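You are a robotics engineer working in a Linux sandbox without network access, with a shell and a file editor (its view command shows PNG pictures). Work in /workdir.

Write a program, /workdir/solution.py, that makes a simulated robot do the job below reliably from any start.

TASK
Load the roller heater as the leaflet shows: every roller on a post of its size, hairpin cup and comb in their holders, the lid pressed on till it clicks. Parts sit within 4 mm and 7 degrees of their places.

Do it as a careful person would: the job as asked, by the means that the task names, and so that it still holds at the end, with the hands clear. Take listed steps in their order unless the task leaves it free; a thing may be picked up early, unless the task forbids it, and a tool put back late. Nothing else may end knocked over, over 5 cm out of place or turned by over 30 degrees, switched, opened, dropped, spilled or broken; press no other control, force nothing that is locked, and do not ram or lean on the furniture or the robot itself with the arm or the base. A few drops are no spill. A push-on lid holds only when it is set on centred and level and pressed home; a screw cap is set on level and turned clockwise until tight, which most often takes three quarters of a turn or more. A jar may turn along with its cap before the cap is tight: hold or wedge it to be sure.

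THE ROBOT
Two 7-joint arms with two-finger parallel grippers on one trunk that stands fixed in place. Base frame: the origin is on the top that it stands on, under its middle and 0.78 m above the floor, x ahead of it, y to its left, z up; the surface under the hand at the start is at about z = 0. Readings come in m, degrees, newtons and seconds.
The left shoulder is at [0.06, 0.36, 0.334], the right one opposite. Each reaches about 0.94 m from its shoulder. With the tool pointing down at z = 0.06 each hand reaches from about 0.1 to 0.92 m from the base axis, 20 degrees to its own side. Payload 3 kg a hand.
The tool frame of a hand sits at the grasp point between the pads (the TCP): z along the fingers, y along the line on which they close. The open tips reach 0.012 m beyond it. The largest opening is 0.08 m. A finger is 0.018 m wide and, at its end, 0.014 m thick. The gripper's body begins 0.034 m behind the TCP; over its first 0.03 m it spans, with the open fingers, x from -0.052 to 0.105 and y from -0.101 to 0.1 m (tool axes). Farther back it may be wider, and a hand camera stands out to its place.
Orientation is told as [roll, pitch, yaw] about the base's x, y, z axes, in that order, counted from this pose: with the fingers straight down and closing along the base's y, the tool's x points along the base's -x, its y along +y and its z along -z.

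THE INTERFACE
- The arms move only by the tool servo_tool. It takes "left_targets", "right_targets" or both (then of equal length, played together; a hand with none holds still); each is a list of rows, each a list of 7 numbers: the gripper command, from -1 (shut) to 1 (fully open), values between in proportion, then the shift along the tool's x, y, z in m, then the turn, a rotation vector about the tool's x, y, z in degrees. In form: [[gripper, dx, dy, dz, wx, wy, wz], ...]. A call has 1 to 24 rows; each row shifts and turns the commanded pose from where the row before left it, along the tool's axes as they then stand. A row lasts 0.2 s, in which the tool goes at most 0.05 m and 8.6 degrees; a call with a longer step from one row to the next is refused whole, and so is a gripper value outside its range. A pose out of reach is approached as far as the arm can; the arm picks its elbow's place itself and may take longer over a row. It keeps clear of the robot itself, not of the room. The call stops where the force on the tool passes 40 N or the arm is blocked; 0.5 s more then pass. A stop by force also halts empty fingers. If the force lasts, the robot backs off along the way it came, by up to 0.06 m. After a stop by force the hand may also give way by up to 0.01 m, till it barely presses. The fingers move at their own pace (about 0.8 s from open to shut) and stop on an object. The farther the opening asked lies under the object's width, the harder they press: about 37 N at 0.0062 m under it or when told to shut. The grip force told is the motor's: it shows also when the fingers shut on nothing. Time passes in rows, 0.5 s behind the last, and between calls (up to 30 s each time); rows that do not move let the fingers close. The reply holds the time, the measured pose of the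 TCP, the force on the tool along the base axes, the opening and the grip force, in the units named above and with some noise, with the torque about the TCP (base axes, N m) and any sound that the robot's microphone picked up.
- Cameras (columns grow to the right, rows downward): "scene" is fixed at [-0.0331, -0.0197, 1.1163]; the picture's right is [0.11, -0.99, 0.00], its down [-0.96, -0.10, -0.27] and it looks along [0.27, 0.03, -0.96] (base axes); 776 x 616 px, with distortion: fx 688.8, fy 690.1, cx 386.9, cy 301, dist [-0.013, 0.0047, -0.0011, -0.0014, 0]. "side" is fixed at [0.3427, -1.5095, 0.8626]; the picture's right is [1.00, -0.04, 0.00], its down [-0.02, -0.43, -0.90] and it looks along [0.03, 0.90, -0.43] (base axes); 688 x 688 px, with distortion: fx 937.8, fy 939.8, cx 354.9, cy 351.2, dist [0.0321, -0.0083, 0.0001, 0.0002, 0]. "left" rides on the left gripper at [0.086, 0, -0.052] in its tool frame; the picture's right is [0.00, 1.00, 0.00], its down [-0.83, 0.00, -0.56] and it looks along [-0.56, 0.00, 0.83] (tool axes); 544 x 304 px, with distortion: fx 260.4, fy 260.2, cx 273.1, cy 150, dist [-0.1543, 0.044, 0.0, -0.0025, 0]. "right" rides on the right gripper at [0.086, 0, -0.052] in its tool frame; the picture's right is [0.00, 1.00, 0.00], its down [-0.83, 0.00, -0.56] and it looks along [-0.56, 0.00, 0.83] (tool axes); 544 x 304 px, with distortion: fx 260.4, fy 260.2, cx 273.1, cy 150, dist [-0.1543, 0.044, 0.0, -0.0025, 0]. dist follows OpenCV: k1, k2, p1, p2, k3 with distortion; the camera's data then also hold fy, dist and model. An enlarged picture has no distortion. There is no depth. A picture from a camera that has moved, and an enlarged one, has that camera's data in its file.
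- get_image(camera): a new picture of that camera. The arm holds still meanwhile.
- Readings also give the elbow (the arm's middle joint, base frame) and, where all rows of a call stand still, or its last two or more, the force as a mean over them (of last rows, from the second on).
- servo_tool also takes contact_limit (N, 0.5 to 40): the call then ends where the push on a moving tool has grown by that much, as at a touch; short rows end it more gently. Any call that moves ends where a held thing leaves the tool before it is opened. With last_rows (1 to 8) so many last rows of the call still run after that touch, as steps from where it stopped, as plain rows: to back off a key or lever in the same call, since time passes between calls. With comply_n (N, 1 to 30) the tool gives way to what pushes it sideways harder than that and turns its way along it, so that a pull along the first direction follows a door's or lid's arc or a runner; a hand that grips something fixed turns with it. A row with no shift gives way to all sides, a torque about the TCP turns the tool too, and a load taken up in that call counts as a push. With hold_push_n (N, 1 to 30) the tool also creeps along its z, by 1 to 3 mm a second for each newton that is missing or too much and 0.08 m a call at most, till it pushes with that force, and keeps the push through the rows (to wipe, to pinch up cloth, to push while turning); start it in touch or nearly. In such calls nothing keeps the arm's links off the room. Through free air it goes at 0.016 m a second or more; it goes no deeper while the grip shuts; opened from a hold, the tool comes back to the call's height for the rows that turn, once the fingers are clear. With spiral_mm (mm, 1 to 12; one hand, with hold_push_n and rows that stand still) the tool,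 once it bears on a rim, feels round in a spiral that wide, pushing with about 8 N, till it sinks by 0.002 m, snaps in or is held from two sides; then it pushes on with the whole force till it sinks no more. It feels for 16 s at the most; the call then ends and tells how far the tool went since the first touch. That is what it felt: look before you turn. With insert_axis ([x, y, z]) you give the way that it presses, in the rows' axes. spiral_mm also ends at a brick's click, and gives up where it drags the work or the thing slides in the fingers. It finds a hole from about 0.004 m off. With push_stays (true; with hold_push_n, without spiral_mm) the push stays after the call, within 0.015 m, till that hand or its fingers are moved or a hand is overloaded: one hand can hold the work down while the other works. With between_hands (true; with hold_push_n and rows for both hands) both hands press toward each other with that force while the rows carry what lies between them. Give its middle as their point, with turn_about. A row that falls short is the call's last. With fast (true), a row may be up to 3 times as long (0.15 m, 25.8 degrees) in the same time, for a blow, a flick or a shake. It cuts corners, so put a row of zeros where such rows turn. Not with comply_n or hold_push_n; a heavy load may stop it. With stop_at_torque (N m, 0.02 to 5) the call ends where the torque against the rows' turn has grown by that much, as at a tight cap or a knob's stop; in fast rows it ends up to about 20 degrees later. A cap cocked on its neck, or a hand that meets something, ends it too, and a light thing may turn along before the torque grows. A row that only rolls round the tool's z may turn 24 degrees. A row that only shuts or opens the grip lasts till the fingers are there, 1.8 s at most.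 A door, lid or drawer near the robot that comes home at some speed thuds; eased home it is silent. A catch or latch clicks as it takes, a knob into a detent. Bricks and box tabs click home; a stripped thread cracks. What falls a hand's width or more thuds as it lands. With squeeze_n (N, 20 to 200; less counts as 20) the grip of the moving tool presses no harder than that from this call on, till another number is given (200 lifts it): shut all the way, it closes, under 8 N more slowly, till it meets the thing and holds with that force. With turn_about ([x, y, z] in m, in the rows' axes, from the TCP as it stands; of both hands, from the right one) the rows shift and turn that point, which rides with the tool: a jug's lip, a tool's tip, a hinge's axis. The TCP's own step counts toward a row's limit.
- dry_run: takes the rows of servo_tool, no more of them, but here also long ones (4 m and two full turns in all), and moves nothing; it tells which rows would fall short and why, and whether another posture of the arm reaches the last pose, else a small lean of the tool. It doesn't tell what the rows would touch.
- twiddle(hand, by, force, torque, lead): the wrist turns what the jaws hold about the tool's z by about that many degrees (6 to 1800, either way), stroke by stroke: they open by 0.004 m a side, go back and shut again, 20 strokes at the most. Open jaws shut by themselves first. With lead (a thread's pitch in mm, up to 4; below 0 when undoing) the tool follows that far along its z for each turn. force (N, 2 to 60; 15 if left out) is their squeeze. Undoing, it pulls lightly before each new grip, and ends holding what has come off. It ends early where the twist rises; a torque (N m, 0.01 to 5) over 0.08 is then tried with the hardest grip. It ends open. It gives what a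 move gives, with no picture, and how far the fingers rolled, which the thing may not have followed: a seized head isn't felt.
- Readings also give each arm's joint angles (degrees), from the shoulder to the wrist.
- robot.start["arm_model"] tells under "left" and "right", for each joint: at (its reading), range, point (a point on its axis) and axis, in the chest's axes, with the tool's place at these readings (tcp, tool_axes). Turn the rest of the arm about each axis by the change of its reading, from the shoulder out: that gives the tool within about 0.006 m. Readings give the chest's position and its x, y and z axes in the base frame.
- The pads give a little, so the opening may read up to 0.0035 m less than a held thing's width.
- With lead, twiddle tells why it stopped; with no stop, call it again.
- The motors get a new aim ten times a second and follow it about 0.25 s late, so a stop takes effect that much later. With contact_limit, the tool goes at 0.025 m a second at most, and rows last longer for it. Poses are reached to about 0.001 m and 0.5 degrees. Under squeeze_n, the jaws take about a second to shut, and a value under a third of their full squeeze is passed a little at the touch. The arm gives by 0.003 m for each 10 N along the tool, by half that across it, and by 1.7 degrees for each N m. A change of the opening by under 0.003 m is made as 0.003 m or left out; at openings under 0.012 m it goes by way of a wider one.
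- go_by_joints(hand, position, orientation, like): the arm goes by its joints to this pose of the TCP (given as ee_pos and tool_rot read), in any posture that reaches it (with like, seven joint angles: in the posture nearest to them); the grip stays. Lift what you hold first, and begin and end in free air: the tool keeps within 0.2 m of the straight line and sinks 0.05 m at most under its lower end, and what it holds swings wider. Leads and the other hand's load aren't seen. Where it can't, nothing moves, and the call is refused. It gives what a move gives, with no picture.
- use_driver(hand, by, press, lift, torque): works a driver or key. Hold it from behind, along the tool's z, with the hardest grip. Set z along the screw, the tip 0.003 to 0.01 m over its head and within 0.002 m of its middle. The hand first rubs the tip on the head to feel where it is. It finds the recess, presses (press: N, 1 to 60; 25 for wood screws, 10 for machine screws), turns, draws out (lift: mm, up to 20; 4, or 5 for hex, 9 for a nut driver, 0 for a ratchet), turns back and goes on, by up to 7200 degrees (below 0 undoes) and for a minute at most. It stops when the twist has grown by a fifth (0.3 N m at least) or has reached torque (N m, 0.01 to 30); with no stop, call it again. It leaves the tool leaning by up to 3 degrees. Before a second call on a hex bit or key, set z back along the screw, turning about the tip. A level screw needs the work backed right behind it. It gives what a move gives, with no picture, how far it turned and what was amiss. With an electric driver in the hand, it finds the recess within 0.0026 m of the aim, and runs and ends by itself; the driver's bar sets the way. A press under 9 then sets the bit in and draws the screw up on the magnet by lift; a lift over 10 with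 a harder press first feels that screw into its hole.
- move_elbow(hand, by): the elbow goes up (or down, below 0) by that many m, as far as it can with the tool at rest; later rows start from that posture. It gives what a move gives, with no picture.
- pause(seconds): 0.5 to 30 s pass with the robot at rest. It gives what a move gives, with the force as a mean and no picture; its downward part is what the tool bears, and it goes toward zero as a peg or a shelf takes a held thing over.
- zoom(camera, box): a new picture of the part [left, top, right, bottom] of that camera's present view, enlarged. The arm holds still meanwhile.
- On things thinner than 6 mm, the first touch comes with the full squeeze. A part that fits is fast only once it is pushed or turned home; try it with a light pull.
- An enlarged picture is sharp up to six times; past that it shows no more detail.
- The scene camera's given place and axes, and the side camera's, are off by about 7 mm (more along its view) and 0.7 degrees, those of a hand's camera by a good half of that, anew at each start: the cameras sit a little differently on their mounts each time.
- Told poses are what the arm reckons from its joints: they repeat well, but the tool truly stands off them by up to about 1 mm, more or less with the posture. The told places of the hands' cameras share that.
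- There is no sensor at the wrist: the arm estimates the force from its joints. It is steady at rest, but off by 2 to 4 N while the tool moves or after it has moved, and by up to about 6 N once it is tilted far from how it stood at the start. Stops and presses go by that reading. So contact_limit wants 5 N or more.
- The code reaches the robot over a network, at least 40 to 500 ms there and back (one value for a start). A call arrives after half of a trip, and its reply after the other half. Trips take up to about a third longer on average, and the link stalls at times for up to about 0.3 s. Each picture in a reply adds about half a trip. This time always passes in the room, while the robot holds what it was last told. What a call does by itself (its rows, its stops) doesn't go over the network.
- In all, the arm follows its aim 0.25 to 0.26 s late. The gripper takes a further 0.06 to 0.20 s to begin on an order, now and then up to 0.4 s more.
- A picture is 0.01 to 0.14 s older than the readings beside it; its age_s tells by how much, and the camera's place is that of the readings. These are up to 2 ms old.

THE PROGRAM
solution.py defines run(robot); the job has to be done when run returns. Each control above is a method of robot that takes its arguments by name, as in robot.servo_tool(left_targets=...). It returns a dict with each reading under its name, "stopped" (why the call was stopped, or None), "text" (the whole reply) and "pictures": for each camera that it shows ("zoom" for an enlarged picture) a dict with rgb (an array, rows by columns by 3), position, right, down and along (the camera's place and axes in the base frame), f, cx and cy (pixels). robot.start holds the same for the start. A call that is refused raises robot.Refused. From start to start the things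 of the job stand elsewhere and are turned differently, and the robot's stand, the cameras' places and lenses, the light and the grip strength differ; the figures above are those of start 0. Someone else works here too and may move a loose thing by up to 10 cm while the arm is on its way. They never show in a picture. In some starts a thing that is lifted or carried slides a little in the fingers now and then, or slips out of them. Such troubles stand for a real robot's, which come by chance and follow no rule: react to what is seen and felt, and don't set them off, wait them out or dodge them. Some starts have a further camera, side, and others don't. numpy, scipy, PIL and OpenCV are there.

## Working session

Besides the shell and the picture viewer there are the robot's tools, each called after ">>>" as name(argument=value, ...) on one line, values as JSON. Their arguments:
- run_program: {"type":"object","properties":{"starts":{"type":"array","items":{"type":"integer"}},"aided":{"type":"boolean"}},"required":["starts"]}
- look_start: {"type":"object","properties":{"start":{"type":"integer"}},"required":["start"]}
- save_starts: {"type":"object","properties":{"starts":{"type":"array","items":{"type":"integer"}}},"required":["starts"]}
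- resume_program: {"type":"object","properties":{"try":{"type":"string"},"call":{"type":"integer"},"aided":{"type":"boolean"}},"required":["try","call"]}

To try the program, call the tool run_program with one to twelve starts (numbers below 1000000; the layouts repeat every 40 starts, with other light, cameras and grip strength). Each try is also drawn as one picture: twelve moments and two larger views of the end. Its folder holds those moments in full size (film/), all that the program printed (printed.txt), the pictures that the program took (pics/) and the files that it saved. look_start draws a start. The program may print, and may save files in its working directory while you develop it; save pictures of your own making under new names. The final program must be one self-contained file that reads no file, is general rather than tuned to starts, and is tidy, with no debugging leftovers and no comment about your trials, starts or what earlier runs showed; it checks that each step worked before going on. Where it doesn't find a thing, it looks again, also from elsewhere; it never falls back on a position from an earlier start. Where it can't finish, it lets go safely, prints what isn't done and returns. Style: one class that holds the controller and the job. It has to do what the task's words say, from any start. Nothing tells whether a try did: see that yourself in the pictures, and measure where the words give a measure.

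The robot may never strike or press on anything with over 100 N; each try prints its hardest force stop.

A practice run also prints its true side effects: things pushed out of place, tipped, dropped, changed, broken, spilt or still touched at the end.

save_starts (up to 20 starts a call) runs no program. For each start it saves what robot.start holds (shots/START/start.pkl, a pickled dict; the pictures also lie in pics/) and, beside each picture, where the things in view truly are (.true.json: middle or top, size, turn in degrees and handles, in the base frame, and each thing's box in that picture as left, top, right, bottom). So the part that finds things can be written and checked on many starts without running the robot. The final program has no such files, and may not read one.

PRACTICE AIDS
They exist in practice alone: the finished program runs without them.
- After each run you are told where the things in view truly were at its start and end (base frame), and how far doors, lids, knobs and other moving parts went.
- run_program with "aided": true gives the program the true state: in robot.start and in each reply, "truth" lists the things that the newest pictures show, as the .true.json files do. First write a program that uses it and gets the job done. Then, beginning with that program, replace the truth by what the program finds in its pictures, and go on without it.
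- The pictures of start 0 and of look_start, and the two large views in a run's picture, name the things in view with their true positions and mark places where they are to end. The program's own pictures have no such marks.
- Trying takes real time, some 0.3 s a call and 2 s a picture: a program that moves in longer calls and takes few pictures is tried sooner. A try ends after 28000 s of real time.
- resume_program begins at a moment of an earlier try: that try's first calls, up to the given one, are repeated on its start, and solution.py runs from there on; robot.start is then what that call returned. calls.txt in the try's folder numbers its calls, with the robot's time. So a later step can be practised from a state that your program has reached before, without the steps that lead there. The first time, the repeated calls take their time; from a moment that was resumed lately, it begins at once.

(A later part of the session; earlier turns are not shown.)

View /workdir/tmp/m0.png

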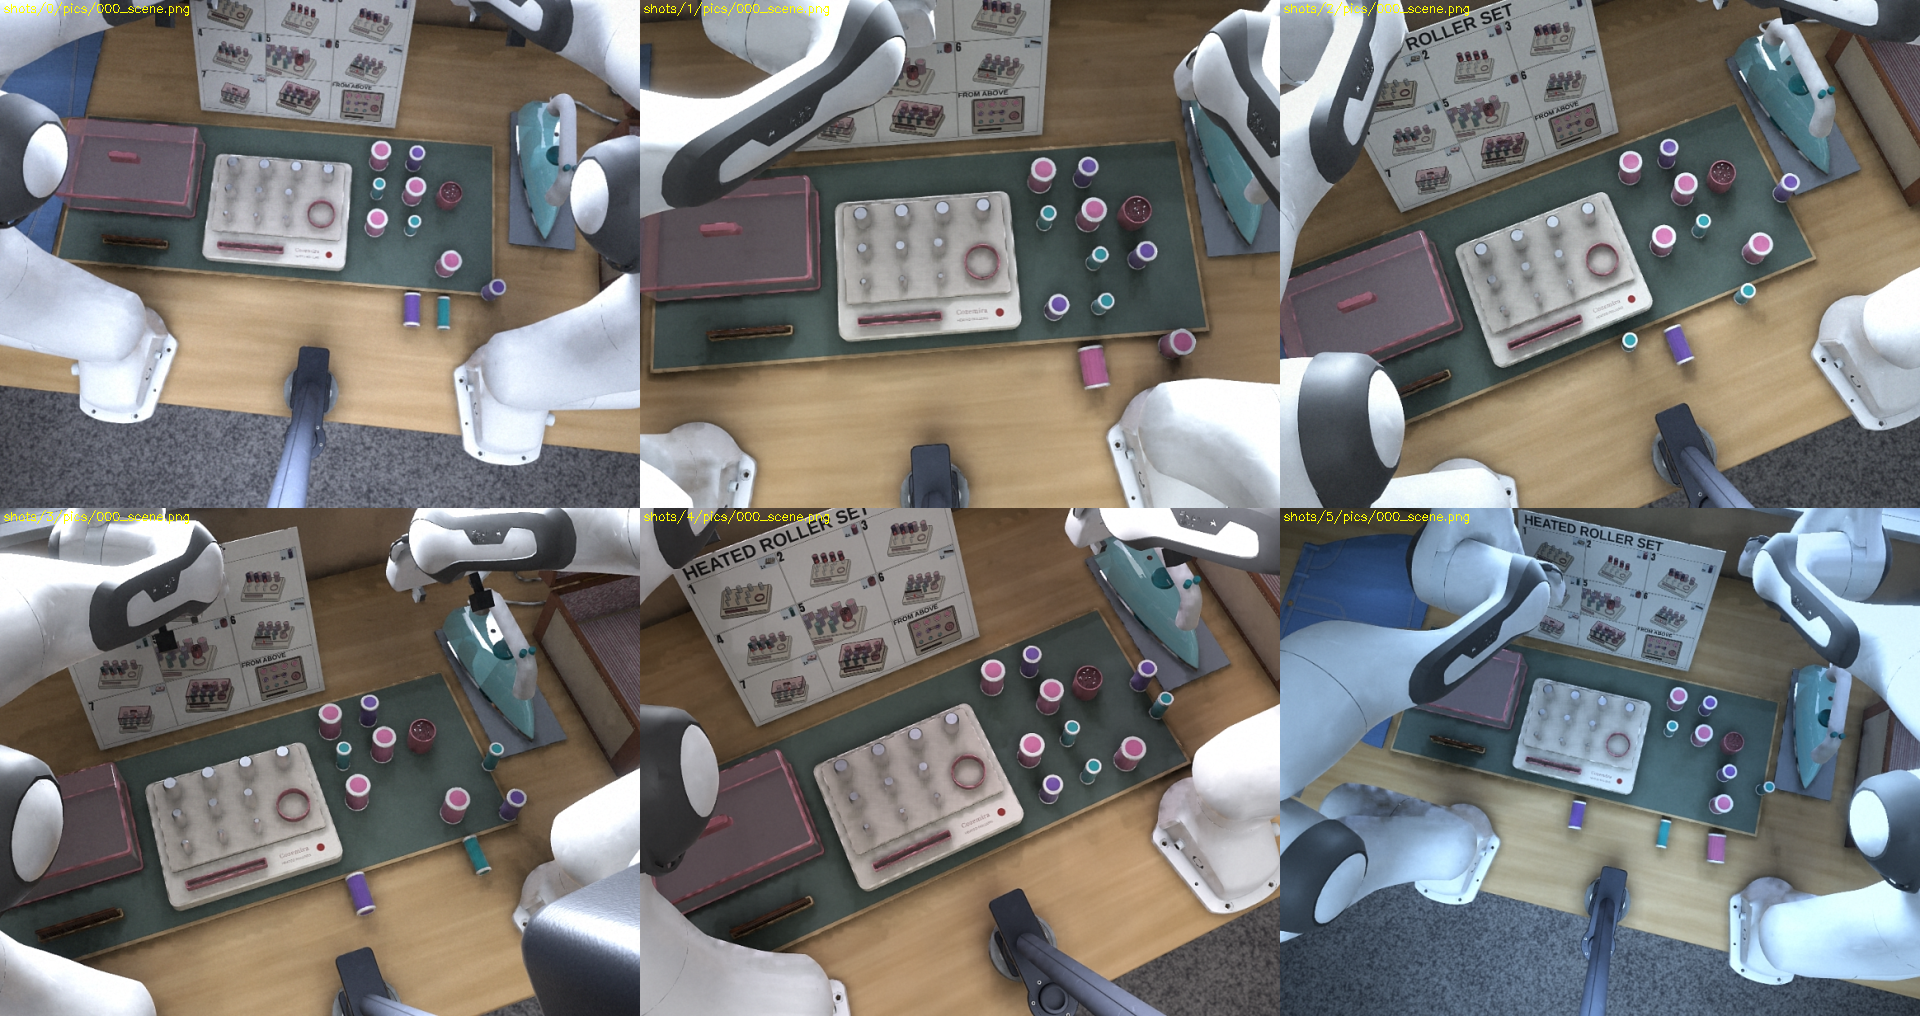

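View /workdir/tmp/m1.png

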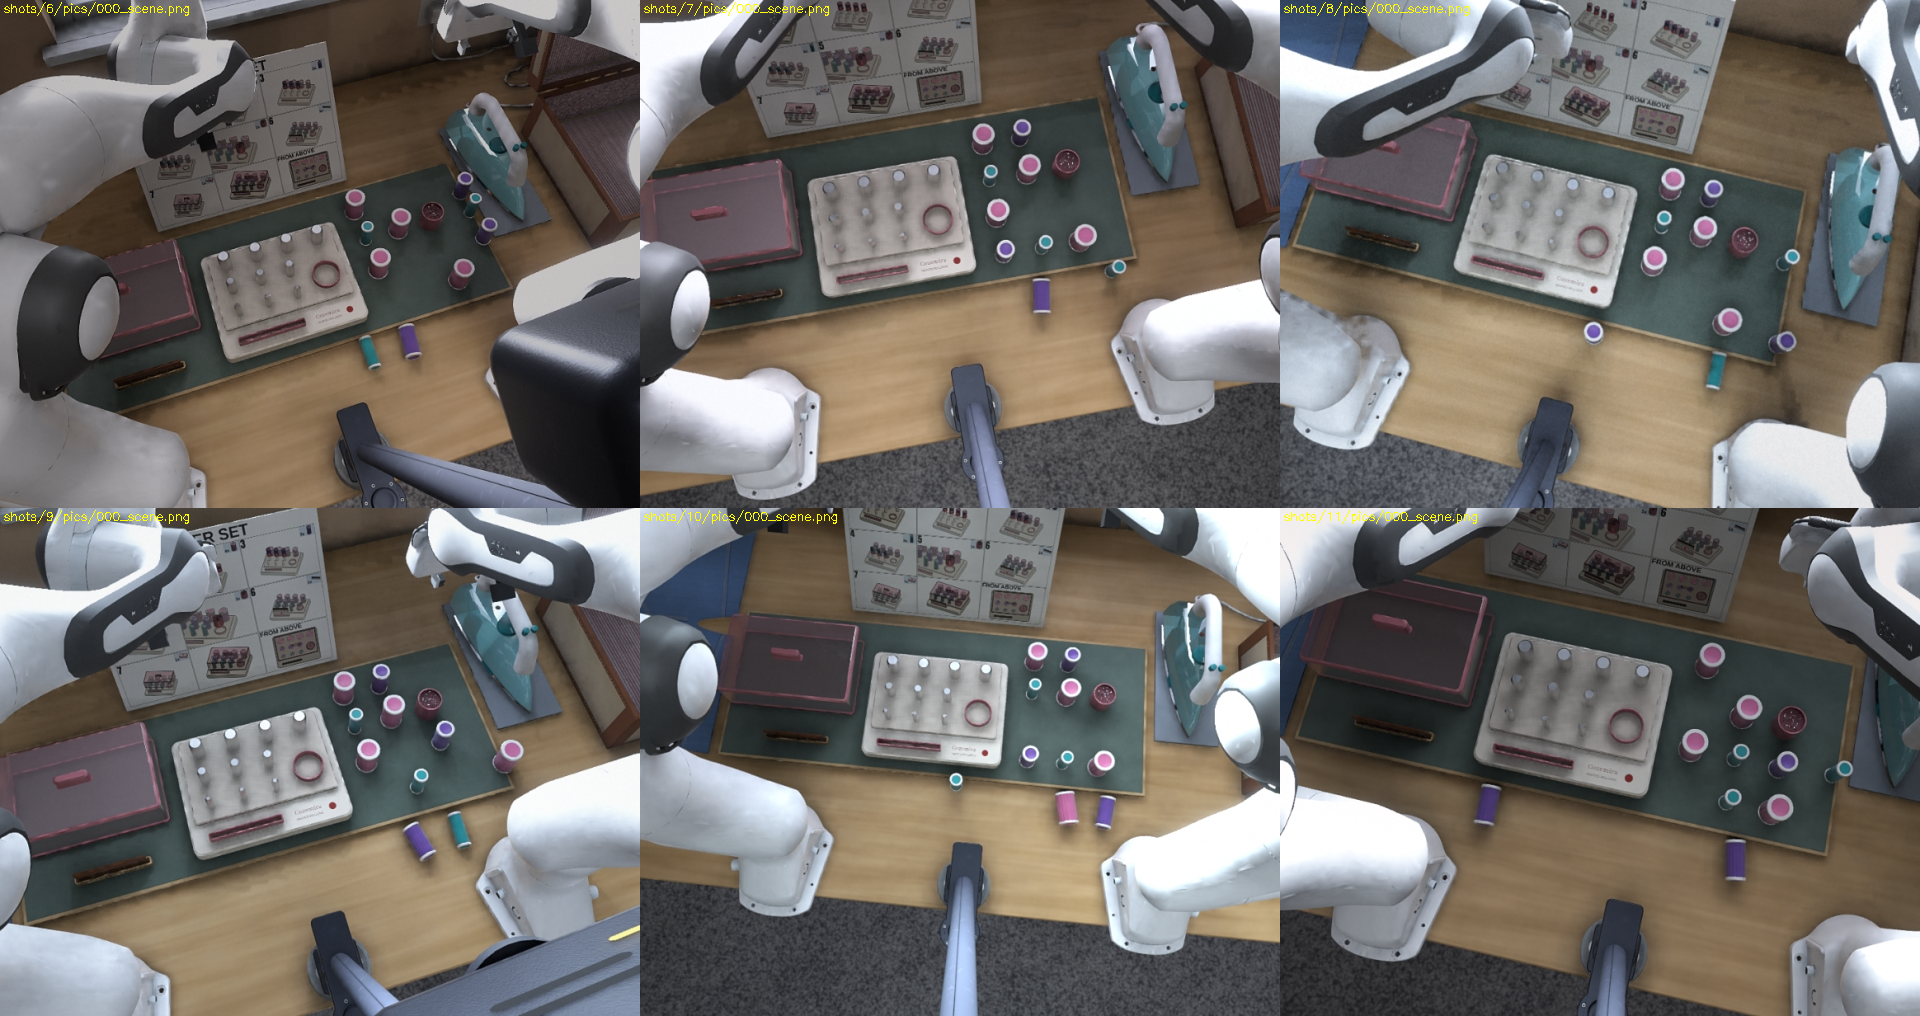

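```bash
cd /workdir; python3 - <<'E'
import json,pickle,numpy as np,os
for s in range(40):
    th={}
    t=json.load(open(f'shots/{s}/pics/000_scene.true.json'))['things']
    st=pickle.load(open(f'shots/{s}/start.pkl','rb'))
    print('---',s,list(st['pictures']),st['pictures']['scene']['position'],st['pictures']['scene']['f'],st['pictures']['scene']['rgb'].shape,st['left_ee_pos'],st['right_ee_pos'],st['chest position'])
    print('   '+'; '.join(f"{x['name'].split()[0][:3] if 'hair r' in x['name'] else x['name'].split()[-1]} {x['centre']} {x.get('yaw'):.0f}"+(f" T{x['tilt']}" if x.get('tilt') else '') for x in t if 'yaw' in x))
E
```

```text
--- 0 ['scene', 'right', 'left', 'side'] [-0.0331 -0.0197  1.1163] 688.8 (616, 776, 3) [0.6211, 0.2808, 0.2859] [0.6436, -0.2663, 0.2845] [0.0, 0.0002, 0.3338]
   heater [0.343, 0.102, 0.052] -89; lar [0.265, -0.239, 0.04] -89; lar [0.334, -0.093, 0.04] -89; lar [0.407, -0.164, 0.04] -89; lar [0.478, -0.091, 0.04] -89; med [0.173, -0.178, 0.016] 92 T89; med [0.222, -0.328, 0.04] -114; med [0.479, -0.162, 0.04] -89; sma [0.174, -0.24, 0.012] -88 T89; sma [0.335, -0.165, 0.04] -89; sma [0.406, -0.092, 0.04] -89; cup [0.409, -0.236, 0.032] -89; comb [0.252, 0.38, 0.029] -89; lid [0.397, 0.405, 0.062] -89; leaflet [0.66, 0.09, 0.133] -90
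--- 1 ['scene', 'right', 'left', 'side'] [ 0.0929 -0.0386  1.0751] 823.3 (616, 776, 3) [0.5321, 0.0545, 0.3475] [0.4573, -0.4207, 0.3194] [0.0, 0.0001, 0.3342]
   heater [0.345, -0.01, 0.052] -90; lar [0.191, -0.385, 0.031] 163; lar [0.167, -0.256, 0.02] -86 T89; lar [0.404, -0.277, 0.04] -90; lar [0.476, -0.205, 0.04] -90; med [0.26, -0.205, 0.04] -90; med [0.332, -0.349, 0.04] -90; med [0.476, -0.277, 0.04] -90; sma [0.26, -0.277, 0.04] -90; sma [0.332, -0.277, 0.04] -90; sma [0.404, -0.205, 0.04] -90; cup [0.404, -0.349, 0.032] -90; comb [0.26, 0.27, 0.029] -90; lid [0.405, 0.292, 0.062] -90; leaflet [0.66, -0.01, 0.133] -90
--- 2 ['scene', 'right', 'left', 'side'] [0.0791 0.1067 1.1033] 792.0 (616, 776, 3) [0.626, 0.2525, 0.358] [0.5595, -0.3125, 0.3222] [-0.0, 0.0001, 0.3338]
   heater [0.345, 0.09, 0.052] -90; lar [0.26, -0.249, 0.04] -90; lar [0.332, -0.105, 0.04] -90; lar [0.404, -0.177, 0.04] -90; lar [0.476, -0.105, 0.04] -90; med [0.163, -0.064, 0.016] 89 T89; med [0.34, -0.343, 0.04] 127; med [0.476, -0.177, 0.04] -90; sma [0.195, 0.013, 0.031] -114; sma [0.332, -0.177, 0.04] -90; sma [0.197, -0.198, 0.031] -107; cup [0.404, -0.249, 0.032] -90; comb [0.26, 0.37, 0.029] -90; lid [0.405, 0.392, 0.062] -90; iron [0.48, -0.435, 0.082] 0
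--- 3 ['scene', 'right', 'left', 'side'] [-0.1236  0.1051  1.0689] 823.3 (616, 776, 3) [0.5568, 0.1283, 0.2979] [0.5175, -0.3025, 0.2689] [0.0, -0.0, 0.334]
   heater [0.342, 0.095, 0.052] -90; lar [0.257, -0.244, 0.04] -90; lar [0.329, -0.1, 0.04] -90; lar [0.401, -0.172, 0.04] -90; lar [0.473, -0.1, 0.04] -90; med [0.172, -0.051, 0.016] 92 T89; med [0.229, -0.335, 0.04] 160; med [0.473, -0.172, 0.04] -90; sma [0.321, -0.342, 0.04] 57; sma [0.176, -0.253, 0.012] -88 T89; sma [0.401, -0.1, 0.04] -90; cup [0.401, -0.244, 0.032] -90; comb [0.257, 0.375, 0.029] -90; lid [0.402, 0.397, 0.062] -90; leaflet [0.66, 0.09, 0.133] -90
--- 4 ['scene', 'right', 'left', 'side'] [-0.0264  0.1072  1.0836] 823.3 (616, 776, 3) [0.6735, 0.1741, 0.3319] [0.4309, -0.3524, 0.2941] [-0.0, -0.0, 0.3341]
   heater [0.283, 0.048, 0.052] -90; lar [0.199, -0.291, 0.04] -90; lar [0.27, -0.147, 0.04] -90; lar [0.342, -0.219, 0.04] -90; lar [0.414, -0.147, 0.04] -90; med [0.198, -0.147, 0.04] -90; med [0.312, -0.381, 0.04] -98; med [0.414, -0.219, 0.04] -90; sma [0.198, -0.219, 0.04] -90; sma [0.27, -0.219, 0.04] -90; sma [0.252, -0.381, 0.04] -47; cup [0.343, -0.291, 0.032] -90; comb [0.198, 0.328, 0.029] -90; lid [0.343, 0.35, 0.062] -90; iron [0.43, -0.485, 0.082] 0
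--- 5 ['scene', 'right', 'left', 'side'] [0.1164 0.0255 1.1015] 574.0 (616, 776, 3) [0.4949, 0.2916, 0.3325] [0.6624, -0.1917, 0.2683] [0.0, -0.0001, 0.334]
   heater [0.345, 0.14, 0.052] -90; lar [0.26, -0.199, 0.04] -90; lar [0.164, -0.212, 0.02] 96 T89; lar [0.404, -0.127, 0.04] -90; lar [0.476, -0.055, 0.04] -90; med [0.164, 0.11, 0.016] -84 T89; med [0.332, -0.199, 0.04] -90; med [0.476, -0.127, 0.04] -90; sma [0.318, -0.289, 0.04] 152; sma [0.169, -0.092, 0.012] -89 T89; sma [0.404, -0.055, 0.04] -90; cup [0.404, -0.199, 0.032] -90; comb [0.26, 0.42, 0.029] -90; lid [0.405, 0.442, 0.062] -90; plug [0.847, -0.38, 0.15] -90 T90
--- 6 ['scene', 'right', 'left', 'side'] [-0.1305  0.1186  1.097 ] 717.7 (616, 776, 3) [0.5446, 0.1062, 0.3168] [0.5343, -0.4062, 0.3571] [0.0001, -0.0002, 0.3342]
   heater [0.345, 0.04, 0.052] -90; lar [0.26, -0.299, 0.04] -90; lar [0.332, -0.155, 0.04] -90; lar [0.404, -0.227, 0.04] -90; lar [0.476, -0.155, 0.04] -90; med [0.171, -0.158, 0.016] -98 T89; med [0.332, -0.388, 0.04] -34; med [0.448, -0.389, 0.04] 24; sma [0.397, -0.388, 0.04] -5; sma [0.176, -0.079, 0.012] 91 T89; sma [0.404, -0.155, 0.04] -90; cup [0.404, -0.299, 0.032] -90; comb [0.26, 0.32, 0.029] -90; lid [0.405, 0.342, 0.062] -90; leaflet [0.66, 0.04, 0.133] -90
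--- 7 ['scene', 'right', 'left', 'side'] [0.0802 0.0172 1.1545] 762.4 (616, 776, 3) [0.6402, 0.1771, 0.3371] [0.5722, -0.3428, 0.3576] [0.0, 0.0, 0.3341]
   heater [0.345, 0.09, 0.052] -90; lar [0.26, -0.249, 0.04] -90; lar [0.332, -0.105, 0.04] -90; lar [0.404, -0.177, 0.04] -90; lar [0.476, -0.105, 0.04] -90; med [0.26, -0.105, 0.04] -90; med [0.172, -0.159, 0.016] 80 T89; med [0.476, -0.177, 0.04] -90; sma [0.26, -0.177, 0.04] -90; sma [0.195, -0.298, 0.031] 8; sma [0.404, -0.105, 0.04] -90; cup [0.404, -0.249, 0.032] -90; comb [0.26, 0.37, 0.029] -90; lid [0.405, 0.392, 0.062] -90; leaflet [0.66, 0.09, 0.133] -90
--- 8 ['scene', 'right', 'left', 'side'] [ 0.0711 -0.0643  1.1597] 802.1 (616, 776, 3) [0.5072, 0.1816, 0.346] [0.5848, -0.3618, 0.3607] [0.0001, -0.0, 0.3341]
   heater [0.352, 0.099, 0.052] -90; lar [0.268, -0.24, 0.04] -90; lar [0.339, -0.096, 0.04] -90; lar [0.412, -0.168, 0.04] -90; lar [0.483, -0.095, 0.04] -90; med [0.195, -0.026, 0.031] -61; med [0.256, -0.337, 0.04] -142; med [0.484, -0.167, 0.04] -90; sma [0.187, -0.243, 0.012] 90 T89; sma [0.398, -0.321, 0.04] -92; sma [0.411, -0.096, 0.04] -90; cup [0.412, -0.24, 0.032] -90; comb [0.266, 0.379, 0.029] -90; lid [0.411, 0.401, 0.062] -90; leaflet [0.66, 0.09, 0.133] -90
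--- 9 ['scene', 'right', 'left', 'side'] [-0.0832  0.0658  1.0895] 779.5 (616, 776, 3) [0.5217, 0.1293, 0.3186] [0.4691, -0.3387, 0.317] [-0.0, -0.0001, 0.3339]
   heater [0.345, 0.04, 0.052] -90; lar [0.26, -0.397, 0.04] 30; lar [0.332, -0.155, 0.04] -90; lar [0.404, -0.227, 0.04] -90; lar [0.476, -0.155, 0.04] -90; med [0.163, -0.196, 0.016] -79 T89; med [0.332, -0.299, 0.04] -90; med [0.476, -0.227, 0.04] -90; sma [0.26, -0.227, 0.04] -90; sma [0.163, -0.271, 0.012] 84 T89; sma [0.404, -0.155, 0.04] -90; cup [0.404, -0.299, 0.032] -90; comb [0.26, 0.32, 0.029] -90; lid [0.405, 0.342, 0.062] -90; leaflet [0.66, 0.04, 0.133] -90
--- 10 ['scene', 'right', 'left', 'side'] [-0.0222  0.0044  1.1029] 665.5 (616, 776, 3) [0.5996, 0.3432, 0.2991] [0.6303, -0.1625, 0.341] [0.0, 0.0002, 0.3339]
   heater [0.345, 0.09, 0.052] -90; lar [0.26, -0.249, 0.04] -90; lar [0.168, -0.19, 0.02] 100 T89; lar [0.404, -0.177, 0.04] -90; lar [0.476, -0.105, 0.04] -90; med [0.26, -0.105, 0.04] -90; med [0.168, -0.268, 0.016] 79 T89; med [0.476, -0.177, 0.04] -90; sma [0.26, -0.177, 0.04] -90; sma [0.196, 0.034, 0.031] -109; sma [0.404, -0.105, 0.04] -90; cup [0.404, -0.249, 0.032] -90; comb [0.26, 0.37, 0.029] -90; lid [0.405, 0.392, 0.062] -90; leaflet [0.66, 0.09, 0.133] -90; plug [0.847, -0.43, 0.15] -90 T90
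--- 11 ['scene', 'right', 'left', 'side'] [0.0696 0.0297 1.0763] 815.5 (616, 776, 3) [0.5231, 0.3182, 0.2844] [0.5164, -0.1884, 0.2849] [0.0, 0.0002, 0.3341]
   heater [0.345, 0.14, 0.052] -90; lar [0.26, -0.199, 0.04] -90; lar [0.332, -0.055, 0.04] -90; lar [0.404, -0.127, 0.04] -90; lar [0.476, -0.055, 0.04] -90; med [0.173, 0.242, 0.016] -87 T89; med [0.332, -0.199, 0.04] -90; med [0.173, -0.157, 0.016] -80 T89; sma [0.26, -0.127, 0.04] -90; sma [0.332, -0.127, 0.04] -90; sma [0.34, -0.286, 0.04] 64; cup [0.404, -0.199, 0.032] -90; comb [0.26, 0.42, 0.029] -90; lid [0.405, 0.442, 0.062] -90; leaflet [0.66, 0.14, 0.133] -90
--- 12 ['scene', 'right', 'left', 'side'] [0.1132 0.0489 1.1455] 757.1 (616, 776, 3) [0.6025, 0.2136, 0.3486] [0.6052, -0.321, 0.278] [-0.0001, 0.0001, 0.334]
   heater [0.345, 0.09, 0.052] -90; lar [0.26, -0.249, 0.04] -90; lar [0.332, -0.105, 0.04] -90; lar [0.404, -0.177, 0.04] -90; lar [0.298, -0.347, 0.04] 130; med [0.178, -0.246, 0.016] 93 T90; med [0.168, -0.161, 0.016] 93 T89; med [0.476, -0.177, 0.04] -90; sma [0.26, -0.177, 0.04] -90; sma [0.332, -0.177, 0.04] -90; sma [0.404, -0.105, 0.04] -90; cup [0.404, -0.249, 0.032] -90; comb [0.26, 0.37, 0.029] -90; lid [0.405, 0.392, 0.062] -90; plug [0.847, -0.43, 0.15] -90 T90
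--- 13 ['scene', 'right', 'left', 'side'] [ 0.0823 -0.1969  1.0804] 661.5 (616, 776, 3) [0.5644, 0.2158, 0.2884] [0.5305, -0.2612, 0.3208] [-0.0002, 0.0, 0.3341]
   heater [0.341, 0.098, 0.052] -90; lar [0.253, -0.24, 0.04] -90; lar [0.326, -0.097, 0.04] -90; lar [0.398, -0.169, 0.04] -90; lar [0.47, -0.098, 0.04] -90; med [0.166, -0.044, 0.016] 99 T89; med [0.359, -0.334, 0.04] -57; med [0.168, -0.266, 0.016] 85 T89; sma [0.254, -0.168, 0.04] -90; sma [0.273, -0.335, 0.04] -65; sma [0.398, -0.097, 0.04] -90; cup [0.397, -0.241, 0.032] -90; comb [0.257, 0.379, 0.029] -90; lid [0.403, 0.4, 0.062] -90; leaflet [0.66, 0.09, 0.133] -90
--- 14 ['scene', 'right', 'left', 'side'] [-0.0459  0.018   1.0826] 763.6 (616, 776, 3) [0.5557, 0.0677, 0.3299] [0.4546, -0.2678, 0.3183] [0.0, -0.0002, 0.334]
   heater [0.322, 0.05, 0.052] -93; lar [0.219, -0.284, 0.04] -93; lar [0.298, -0.144, 0.04] -93; lar [0.366, -0.22, 0.04] -93; lar [0.442, -0.152, 0.04] -93; med [0.203, -0.377, 0.04] 151; med [0.28, -0.375, 0.04] 91; med [0.438, -0.224, 0.04] -93; sma [0.223, -0.212, 0.04] -93; sma [0.294, -0.216, 0.04] -93; sma [0.37, -0.148, 0.04] -93; cup [0.362, -0.292, 0.032] -93; comb [0.252, 0.334, 0.029] -93; lid [0.398, 0.348, 0.062] -93; leaflet [0.66, 0.04, 0.133] -90
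--- 15 ['scene', 'right', 'left', 'side'] [0.1835 0.0067 1.0854] 823.3 (616, 776, 3) [0.5623, 0.0674, 0.3253] [0.4333, -0.3403, 0.2733] [-0.0, 0.0, 0.3341]
   heater [0.348, -0.001, 0.052] -90; lar [0.265, -0.34, 0.04] -90; lar [0.336, -0.196, 0.04] -90; lar [0.409, -0.267, 0.04] -90; lar [0.48, -0.195, 0.04] -90; med [0.264, -0.196, 0.04] -90; med [0.337, -0.34, 0.04] -90; med [0.481, -0.267, 0.04] -90; sma [0.197, -0.219, 0.031] 92; sma [0.337, -0.268, 0.04] -90; sma [0.408, -0.195, 0.04] -90; cup [0.409, -0.339, 0.032] -90; comb [0.261, 0.279, 0.029] -90; lid [0.406, 0.302, 0.062] -90; leaflet [0.66, -0.01, 0.133] -90
--- 16 ['scene', 'right', 'left', 'side'] [-0.0367  0.1013  1.1082] 800.2 (616, 776, 3) [0.6476, 0.1326, 0.2981] [0.5031, -0.2458, 0.2832] [0.0001, 0.0001, 0.3337]
   heater [0.345, 0.09, 0.052] -90; lar [0.26, -0.249, 0.04] -90; lar [0.161, -0.058, 0.02] -105 T89; lar [0.404, -0.177, 0.04] -90; lar [0.476, -0.105, 0.04] -90; med [0.169, -0.182, 0.016] -87 T89; med [0.332, -0.249, 0.04] -90; med [0.476, -0.177, 0.04] -90; sma [0.26, -0.177, 0.04] -90; sma [0.248, -0.333, 0.04] -55; sma [0.404, -0.105, 0.04] -90; cup [0.404, -0.249, 0.032] -90; comb [0.26, 0.37, 0.029] -90; lid [0.405, 0.392, 0.062] -90; leaflet [0.66, 0.09, 0.133] -90
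--- 17 ['scene', 'right', 'left', 'side'] [ 0.2982 -0.0195  1.1513] 538.4 (616, 776, 3) [0.5901, 0.2243, 0.3589] [0.5203, -0.3374, 0.3154] [-0.0, -0.0002, 0.3341]
   heater [0.345, 0.09, 0.052] -90; lar [0.26, -0.249, 0.04] -90; lar [0.332, -0.105, 0.04] -90; lar [0.404, -0.177, 0.04] -90; lar [0.476, -0.105, 0.04] -90; med [0.153, -0.166, 0.031] 178; med [0.332, -0.249, 0.04] -90; med [0.476, -0.177, 0.04] -90; sma [0.26, -0.177, 0.04] -90; sma [0.294, -0.339, 0.04] -90; sma [0.404, -0.105, 0.04] -90; cup [0.404, -0.249, 0.032] -90; comb [0.26, 0.37, 0.029] -90; lid [0.405, 0.392, 0.062] -90; iron [0.48, -0.435, 0.082] 0
--- 18 ['scene', 'right', 'left', 'side'] [-0.0012  0.0579  1.1148] 727.2 (616, 776, 3) [0.5354, 0.1631, 0.2992] [0.5254, -0.3338, 0.2754] [0.0, -0.0, 0.334]
   heater [0.345, 0.09, 0.052] -90; lar [0.289, -0.347, 0.04] -171; lar [0.332, -0.105, 0.04] -90; lar [0.404, -0.177, 0.04] -90; lar [0.476, -0.105, 0.04] -90; med [0.26, -0.105, 0.04] -90; med [0.361, -0.339, 0.04] -139; med [0.476, -0.177, 0.04] -90; sma [0.151, -0.073, 0.031] 23; sma [0.179, -0.258, 0.012] -92 T89; sma [0.404, -0.105, 0.04] -90; cup [0.404, -0.249, 0.032] -90; comb [0.26, 0.37, 0.029] -90; lid [0.405, 0.392, 0.062] -90; leaflet [0.66, 0.09, 0.133] -90
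--- 19 ['scene', 'right', 'left', 'side'] [0.1545 0.0709 1.1227] 703.3 (616, 776, 3) [0.642, 0.1918, 0.3658] [0.5916, -0.2107, 0.3548] [0.0, 0.0001, 0.334]
   heater [0.345, 0.09, 0.052] -90; lar [0.246, -0.345, 0.04] 24; lar [0.332, -0.105, 0.04] -90; lar [0.404, -0.177, 0.04] -90; lar [0.476, -0.105, 0.04] -90; med [0.26, -0.105, 0.04] -90; med [0.17, -0.236, 0.016] 80 T89; med [0.424, -0.336, 0.04] -5; sma [0.174, 0.083, 0.012] -93 T89; sma [0.332, -0.177, 0.04] -90; sma [0.404, -0.105, 0.04] -90; cup [0.404, -0.249, 0.032] -90; comb [0.26, 0.37, 0.029] -90; lid [0.405, 0.392, 0.062] -90; leaflet [0.66, 0.09, 0.133] -90
--- 20 ['scene', 'right', 'left', 'side'] [-0.0629 -0.2175  1.4319] 823.3 (616, 776, 3) [0.5268, 0.2057, 0.3398] [0.5055, -0.3129, 0.3421] [-0.0001, -0.0001, 0.3341]
   heater [0.345, 0.09, 0.052] -90; lar [0.26, -0.249, 0.04] -90; lar [0.332, -0.105, 0.04] -90; lar [0.404, -0.177, 0.04] -90; lar [0.476, -0.105, 0.04] -90; med [0.26, -0.105, 0.04] -90; med [0.242, -0.343, 0.04] -11; med [0.476, -0.177, 0.04] -90; sma [0.196, -0.119, 0.031] -178; sma [0.332, -0.177, 0.04] -90; sma [0.404, -0.105, 0.04] -90; cup [0.404, -0.249, 0.032] -90; comb [0.26, 0.37, 0.029] -90; lid [0.405, 0.392, 0.062] -90; leaflet [0.66, 0.09, 0.133] -90
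--- 21 ['scene', 'right', 'left', 'side'] [ 0.0689 -0.0162  1.1195] 717.3 (616, 776, 3) [0.5954, 0.0712, 0.3213] [0.4492, -0.3697, 0.295] [-0.0, 0.0001, 0.334]
   heater [0.295, 0.04, 0.052] -90; lar [0.267, -0.334, 0.04] 163; lar [0.282, -0.155, 0.04] -90; lar [0.354, -0.227, 0.04] -90; lar [0.426, -0.155, 0.04] -90; med [0.21, -0.155, 0.04] -90; med [0.283, -0.298, 0.04] -89; med [0.426, -0.227, 0.04] -90; sma [0.192, -0.392, 0.04] -127; sma [0.146, -0.193, 0.031] -121; sma [0.354, -0.155, 0.04] -90; cup [0.354, -0.299, 0.032] -90; comb [0.21, 0.32, 0.029] -90; lid [0.355, 0.342, 0.062] -90; leaflet [0.61, 0.04, 0.133] -90
--- 22 ['scene', 'right', 'left', 'side'] [-0.0261  0.0407  1.0453] 823.3 (616, 776, 3) [0.5685, 0.0832, 0.2893] [0.4642, -0.3113, 0.3179] [-0.0001, -0.0, 0.334]
   heater [0.295, 0.04, 0.052] -90; lar [0.111, -0.222, 0.02] 85 T89; lar [0.282, -0.155, 0.04] -90; lar [0.354, -0.227, 0.04] -90; lar [0.426, -0.155, 0.04] -90; med [0.21, -0.155, 0.04] -90; med [0.282, -0.299, 0.04] -90; med [0.426, -0.227, 0.04] -90; sma [0.122, -0.094, 0.012] 91 T89; sma [0.282, -0.227, 0.04] -90; sma [0.354, -0.155, 0.04] -90; cup [0.354, -0.299, 0.032] -90; comb [0.21, 0.32, 0.029] -90; lid [0.355, 0.342, 0.062] -90; leaflet [0.61, 0.04, 0.133] -90
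--- 23 ['scene', 'right', 'left', 'side'] [0.1401 0.0537 1.0844] 792.4 (616, 776, 3) [0.5208, 0.0394, 0.3707] [0.3885, -0.4012, 0.3472] [0.0, 0.0, 0.3339]
   heater [0.291, 0.0, 0.052] -89; lar [0.211, -0.34, 0.04] -89; lar [0.281, -0.195, 0.04] -89; lar [0.354, -0.266, 0.04] -89; lar [0.425, -0.193, 0.04] -89; med [0.209, -0.196, 0.04] -89; med [0.283, -0.339, 0.04] -89; med [0.426, -0.265, 0.04] -89; sma [0.21, -0.268, 0.04] -89; sma [0.282, -0.267, 0.04] -89; sma [0.353, -0.194, 0.04] -89; cup [0.355, -0.338, 0.032] -89; comb [0.202, 0.279, 0.029] -89; lid [0.346, 0.303, 0.062] -89; leaflet [0.66, -0.01, 0.133] -90
--- 24 ['scene', 'right', 'left', 'side'] [ 0.166  -0.0787  1.1233] 599.3 (616, 776, 3) [0.6232, 0.0186, 0.2915] [0.4699, -0.3857, 0.3378] [-0.0, 0.0, 0.3339]
   heater [0.345, -0.01, 0.052] -90; lar [0.26, -0.349, 0.04] -90; lar [0.332, -0.205, 0.04] -90; lar [0.404, -0.277, 0.04] -90; lar [0.476, -0.205, 0.04] -90; med [0.165, -0.116, 0.016] 93 T89; med [0.36, -0.445, 0.04] 170; med [0.476, -0.277, 0.04] -90; sma [0.196, -0.367, 0.031] 91; sma [0.178, -0.277, 0.012] -96 T90; sma [0.404, -0.205, 0.04] -90; cup [0.404, -0.349, 0.032] -90; comb [0.26, 0.27, 0.029] -90; lid [0.405, 0.292, 0.062] -90; leaflet [0.66, -0.01, 0.133] -90
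--- 25 ['scene', 'right', 'left', 'side'] [-0.0748 -0.0522  1.4612] 823.3 (616, 776, 3) [0.5796, 0.1955, 0.2673] [0.5328, -0.2555, 0.2837] [-0.0001, -0.0, 0.3338]
   heater [0.345, 0.09, 0.052] -90; lar [0.26, -0.249, 0.04] -90; lar [0.332, -0.105, 0.04] -90; lar [0.188, -0.308, 0.035] 93 T16; lar [0.476, -0.105, 0.04] -90; med [0.26, -0.105, 0.04] -90; med [0.332, -0.249, 0.04] -90; med [0.476, -0.177, 0.04] -90; sma [0.26, -0.177, 0.04] -90; sma [0.195, -0.068, 0.031] 83; sma [0.404, -0.105, 0.04] -90; cup [0.404, -0.249, 0.032] -90; comb [0.26, 0.37, 0.029] -90; lid [0.405, 0.392, 0.062] -90; leaflet [0.66, 0.09, 0.133] -90
--- 26 ['scene', 'right', 'left', 'side'] [ 0.2717 -0.124   1.1568] 467.7 (616, 776, 3) [0.525, -0.0191, 0.2864] [0.461, -0.4886, 0.295] [0.0, 0.0, 0.3339]
   heater [0.345, -0.01, 0.052] -90; lar [0.26, -0.349, 0.04] -90; lar [0.332, -0.205, 0.04] -90; lar [0.404, -0.277, 0.04] -90; lar [0.476, -0.205, 0.04] -90; med [0.26, -0.205, 0.04] -90; med [0.166, -0.229, 0.016] -91 T89; med [0.453, -0.437, 0.04] -6; sma [0.197, -0.4, 0.031] -103; sma [0.307, -0.44, 0.04] -101; sma [0.196, -0.347, 0.031] 32; cup [0.404, -0.349, 0.032] -90; comb [0.26, 0.27, 0.029] -90; lid [0.405, 0.292, 0.062] -90; leaflet [0.66, -0.01, 0.133] -90
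--- 27 ['scene', 'right', 'left', 'side'] [-0.1871  0.1365  1.4283] 823.3 (616, 776, 3) [0.5768, 0.0404, 0.3562] [0.5283, -0.4473, 0.3634] [-0.0001, -0.0, 0.3342]
   heater [0.345, -0.01, 0.052] -90; lar [0.26, -0.349, 0.04] -90; lar [0.332, -0.205, 0.04] -90; lar [0.404, -0.277, 0.04] -90; lar [0.476, -0.205, 0.04] -90; med [0.372, -0.442, 0.04] 22; med [0.332, -0.349, 0.04] -90; med [0.476, -0.277, 0.04] -90; sma [0.175, -0.284, 0.012] -96 T89; sma [0.17, -0.116, 0.012] 90 T89; sma [0.404, -0.205, 0.04] -90; cup [0.404, -0.349, 0.032] -90; comb [0.26, 0.27, 0.029] -90; lid [0.405, 0.292, 0.062] -90; leaflet [0.66, -0.01, 0.133] -90
--- 28 ['scene', 'right', 'left', 'side'] [ 0.0835 -0.1046  1.0631] 765.5 (616, 776, 3) [0.55, 0.2468, 0.2798] [0.6098, -0.2498, 0.316] [-0.0001, -0.0001, 0.334]
   heater [0.345, 0.14, 0.052] -90; lar [0.26, -0.199, 0.04] -90; lar [0.332, -0.055, 0.04] -90; lar [0.404, -0.127, 0.04] -90; lar [0.476, -0.055, 0.04] -90; med [0.168, -0.109, 0.016] -87 T89; med [0.358, -0.295, 0.04] 161; med [0.476, -0.127, 0.04] -90; sma [0.26, -0.127, 0.04] -90; sma [0.332, -0.127, 0.04] -90; sma [0.173, -0.017, 0.012] -90 T89; cup [0.404, -0.199, 0.032] -90; comb [0.26, 0.42, 0.029] -90; lid [0.405, 0.442, 0.062] -90; leaflet [0.66, 0.14, 0.133] -90
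--- 29 ['scene', 'right', 'left', 'side'] [-0.0258  0.0203  1.0752] 685.2 (616, 776, 3) [0.5567, 0.2201, 0.3633] [0.5887, -0.2848, 0.367] [-0.0001, -0.0, 0.334]
   heater [0.345, 0.09, 0.052] -90; lar [0.26, -0.249, 0.04] -90; lar [0.332, -0.105, 0.04] -90; lar [0.404, -0.177, 0.04] -90; lar [0.476, -0.105, 0.04] -90; med [0.26, -0.105, 0.04] -90; med [0.332, -0.249, 0.04] -90; med [0.389, -0.338, 0.04] -30; sma [0.195, -0.039, 0.031] -136; sma [0.317, -0.339, 0.04] 137; sma [0.404, -0.105, 0.04] -90; cup [0.404, -0.249, 0.032] -90; comb [0.26, 0.37, 0.029] -90; lid [0.405, 0.392, 0.062] -90; leaflet [0.673, 0.089, 0.133] -90
--- 30 ['scene', 'right', 'left', 'side'] [-0.0451 -0.0861  1.0737] 722.6 (616, 776, 3) [0.6223, 0.0578, 0.2844] [0.4517, -0.3328, 0.3563] [0.0, 0.0001, 0.3339]
   heater [0.345, -0.01, 0.052] -90; lar [0.26, -0.349, 0.04] -90; lar [0.164, -0.186, 0.02] 84 T89; lar [0.404, -0.277, 0.04] -90; lar [0.476, -0.205, 0.04] -90; med [0.167, -0.259, 0.016] -101 T89; med [0.366, -0.44, 0.04] -39; med [0.476, -0.277, 0.04] -90; sma [0.441, -0.435, 0.04] 37; sma [0.196, -0.084, 0.031] 136; sma [0.404, -0.205, 0.04] -90; cup [0.404, -0.349, 0.032] -90; comb [0.26, 0.27, 0.029] -90; lid [0.405, 0.292, 0.062] -90; leaflet [0.66, -0.01, 0.133] -90
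--- 31 ['scene', 'right', 'left', 'side'] [-0.0104 -0.0608  1.0971] 617.9 (616, 776, 3) [0.5827, 0.2819, 0.2816] [0.5017, -0.1879, 0.3025] [-0.0001, 0.0001, 0.3341]
   heater [0.353, 0.097, 0.052] -90; lar [0.267, -0.242, 0.04] -90; lar [0.339, -0.098, 0.04] -90; lar [0.411, -0.17, 0.04] -90; lar [0.483, -0.098, 0.04] -90; med [0.267, -0.098, 0.04] -90; med [0.186, -0.286, 0.016] -87 T89; med [0.483, -0.17, 0.04] -90; sma [0.165, -0.102, 0.031] 72; sma [0.339, -0.17, 0.04] -90; sma [0.352, -0.329, 0.04] 88; cup [0.411, -0.242, 0.032] -90; comb [0.268, 0.377, 0.029] -90; lid [0.413, 0.399, 0.062] -90; leaflet [0.66, 0.09, 0.133] -90
--- 32 ['scene', 'right', 'left', 'side'] [-0.0012 -0.0578  1.0554] 808.8 (616, 776, 3) [0.488, 0.1949, 0.2935] [0.4537, -0.2537, 0.3651] [-0.0001, -0.0001, 0.3341]
   heater [0.345, 0.09, 0.052] -90; lar [0.26, -0.249, 0.04] -90; lar [0.332, -0.105, 0.04] -90; lar [0.404, -0.177, 0.04] -90; lar [0.476, -0.105, 0.04] -90; med [0.172, 0.072, 0.016] -97 T89; med [0.332, -0.249, 0.04] -90; med [0.306, -0.349, 0.04] -156; sma [0.171, -0.085, 0.012] -91 T89; sma [0.332, -0.177, 0.04] -90; sma [0.179, 0.005, 0.012] -91 T89; cup [0.404, -0.249, 0.032] -90; comb [0.26, 0.37, 0.029] -90; lid [0.405, 0.392, 0.062] -90; leaflet [0.66, 0.09, 0.133] -90; board [0.375, 0.09, 0.011] -90
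--- 33 ['scene', 'right', 'left', 'side'] [-0.0321 -0.1263  1.4294] 823.3 (616, 776, 3) [0.6227, 0.1261, 0.3234] [0.4676, -0.2703, 0.338] [-0.0, 0.0, 0.3339]
   heater [0.345, 0.09, 0.052] -90; lar [0.26, -0.249, 0.04] -90; lar [0.332, -0.105, 0.04] -90; lar [0.404, -0.177, 0.04] -90; lar [0.476, -0.105, 0.04] -90; med [0.229, -0.344, 0.04] -39; med [0.163, -0.261, 0.016] 83 T89; med [0.476, -0.177, 0.04] -90; sma [0.174, -0.038, 0.012] -92 T89; sma [0.296, -0.346, 0.04] -97; sma [0.404, -0.105, 0.04] -90; cup [0.404, -0.249, 0.032] -90; comb [0.26, 0.37, 0.029] -90; lid [0.405, 0.392, 0.062] -90; leaflet [0.66, 0.09, 0.133] -90
--- 34 ['scene', 'right', 'left', 'side'] [-0.0272  0.1045  1.0945] 719.0 (616, 776, 3) [0.6213, 0.22, 0.293] [0.4467, -0.2628, 0.3144] [0.0001, 0.0001, 0.3341]
   heater [0.348, 0.095, 0.052] -90; lar [0.164, -0.192, 0.02] 90 T89; lar [0.166, -0.002, 0.02] 85 T89; lar [0.407, -0.172, 0.04] -90; lar [0.479, -0.1, 0.04] -90; med [0.263, -0.1, 0.04] -90; med [0.182, -0.267, 0.016] 90 T90; med [0.412, -0.335, 0.04] -116; sma [0.308, -0.34, 0.04] 119; sma [0.335, -0.172, 0.04] -90; sma [0.407, -0.1, 0.04] -90; cup [0.407, -0.244, 0.032] -90; comb [0.263, 0.375, 0.029] -90; lid [0.408, 0.397, 0.062] -90; leaflet [0.66, 0.09, 0.133] -90
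--- 35 ['scene', 'right', 'left', 'side'] [ 0.0096 -0.2232  1.0434] 823.3 (616, 776, 3) [0.4853, -0.003, 0.317] [0.4642, -0.4109, 0.3516] [0.0001, 0.0, 0.3339]
   heater [0.345, -0.01, 0.052] -90; lar [0.26, -0.349, 0.04] -90; lar [0.332, -0.205, 0.04] -90; lar [0.404, -0.277, 0.04] -90; lar [0.476, -0.205, 0.04] -90; med [0.168, -0.182, 0.016] 102 T89; med [0.372, -0.441, 0.04] 22; med [0.476, -0.277, 0.04] -90; sma [0.264, -0.435, 0.04] -125; sma [0.332, -0.277, 0.04] -90; sma [0.197, -0.347, 0.031] 21; cup [0.404, -0.349, 0.032] -90; comb [0.26, 0.27, 0.029] -90; lid [0.405, 0.292, 0.062] -90; leaflet [0.66, -0.01, 0.133] -90
--- 36 ['scene', 'right', 'left', 'side'] [0.1828 0.0641 1.1149] 689.4 (616, 776, 3) [0.562, 0.0699, 0.2812] [0.5077, -0.4065, 0.343] [-0.0, 0.0001, 0.334]
   heater [0.331, 0.001, 0.052] -92; lar [0.235, -0.335, 0.04] -92; lar [0.312, -0.193, 0.04] -92; lar [0.381, -0.267, 0.04] -92; lar [0.456, -0.198, 0.04] -92; med [0.24, -0.191, 0.04] -92; med [0.307, -0.337, 0.04] -92; med [0.453, -0.27, 0.04] -92; sma [0.271, -0.419, 0.04] 2; sma [0.309, -0.265, 0.04] -92; sma [0.384, -0.196, 0.04] -92; cup [0.379, -0.339, 0.032] -92; comb [0.256, 0.284, 0.029] -92; lid [0.402, 0.301, 0.062] -92; leaflet [0.66, -0.01, 0.133] -90
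--- 37 ['scene', 'right', 'left', 'side'] [-0.105   0.0222  1.4293] 823.3 (616, 776, 3) [0.5977, 0.273, 0.3384] [0.5546, -0.274, 0.3237] [-0.0002, 0.0, 0.334]
   heater [0.345, 0.09, 0.052] -90; lar [0.26, -0.249, 0.04] -90; lar [0.332, -0.105, 0.04] -90; lar [0.404, -0.177, 0.04] -90; lar [0.157, -0.148, 0.02] -87 T89; med [0.168, 0.072, 0.016] -94 T89; med [0.451, -0.333, 0.04] -90; med [0.476, -0.177, 0.04] -90; sma [0.293, -0.343, 0.04] 124; sma [0.169, -0.053, 0.012] 84 T89; sma [0.404, -0.105, 0.04] -90; cup [0.404, -0.249, 0.032] -90; comb [0.26, 0.37, 0.029] -90; lid [0.405, 0.392, 0.062] -90; leaflet [0.66, 0.09, 0.133] -90
--- 38 ['scene', 'right', 'left', 'side'] [-0.0052  0.1496  1.0961] 823.3 (616, 776, 3) [0.5289, 0.1532, 0.3125] [0.4279, -0.2944, 0.2661] [0.0001, 0.0, 0.3339]
   heater [0.345, -0.01, 0.052] -90; lar [0.26, -0.349, 0.04] -90; lar [0.332, -0.205, 0.04] -90; lar [0.404, -0.277, 0.04] -90; lar [0.476, -0.205, 0.04] -90; med [0.17, -0.226, 0.016] -85 T89; med [0.164, -0.07, 0.016] 89 T89; med [0.476, -0.277, 0.04] -90; sma [0.327, -0.431, 0.04] 68; sma [0.332, -0.277, 0.04] -90; sma [0.445, -0.438, 0.04] 43; cup [0.404, -0.349, 0.032] -90; comb [0.26, 0.27, 0.029] -90; lid [0.405, 0.292, 0.062] -90; leaflet [0.66, -0.01, 0.133] -90
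--- 39 ['scene', 'right', 'left', 'side'] [ 0.0975 -0.0991  1.1096] 682.3 (616, 776, 3) [0.6206, 0.2038, 0.3178] [0.5767, -0.2804, 0.2631] [-0.0003, -0.0002, 0.334]
   heater [0.345, 0.09, 0.052] -90; lar [0.26, -0.249, 0.04] -90; lar [0.332, -0.105, 0.04] -90; lar [0.404, -0.177, 0.04] -90; lar [0.476, -0.105, 0.04] -90; med [0.26, -0.105, 0.04] -90; med [0.411, -0.343, 0.04] -128; med [0.476, -0.177, 0.04] -90; sma [0.26, -0.177, 0.04] -90; sma [0.196, -0.018, 0.031] -32; sma [0.198, 0.152, 0.031] -24; cup [0.404, -0.249, 0.032] -90; comb [0.26, 0.37, 0.029] -90; lid [0.405, 0.392, 0.062] -90; leaflet [0.66, 0.09, 0.133] -90
```

```bash
cd /workdir; cat > solution.py <<'E'
import numpy as np, cv2
def run(robot):
    print([k for k in dir(robot) if not k.startswith('_')])
    print(robot.start.keys())
    p=robot.start['pictures']['scene']
    def proj(p,X):
        d=np.array(X)-p['position']
        z=d@p['along']
        return p['cx']+p['f']*(d@p['right'])/z, p['cy']+p['f']*(d@p['down'])/z
    T=robot.start['truth']
    print(T)
    def z(X,r,cam='scene'):
        u,v=proj(robot.start['pictures'][cam],X)
        r_=robot.zoom(camera=cam,box=[int(u-r),int(v-r),int(u+r),int(v+r)])
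        q=r_['pictures']['zoom']
        print({a:(b.shape if a=='rgb' else b) for a,b in q.items()}, r_['time_s'])
    for b in ([40,0,430,260],[40,20,240,170],[150,0,350,150],[250,0,420,130],[60,110,260,260],[170,80,320,230],[280,70,420,200]):
        r_=robot.zoom(camera='scene',box=b)
        q=r_['pictures']['zoom']
        print({a:(b.shape if a=='rgb' else b) for a,b in q.items()}, r_['time_s'])
    z([0.283,0.048,0.05],125)
    z([0.283,-0.25,0.05],125)
    z([0.3,0.33,0.05],125)
    z([0.283,0.048,0.05],110,'side')
    z([0.283,-0.25,0.05],110,'side')
    z([0.3,0.33,0.05],80,'side')
E
```

```text
(no output)
```

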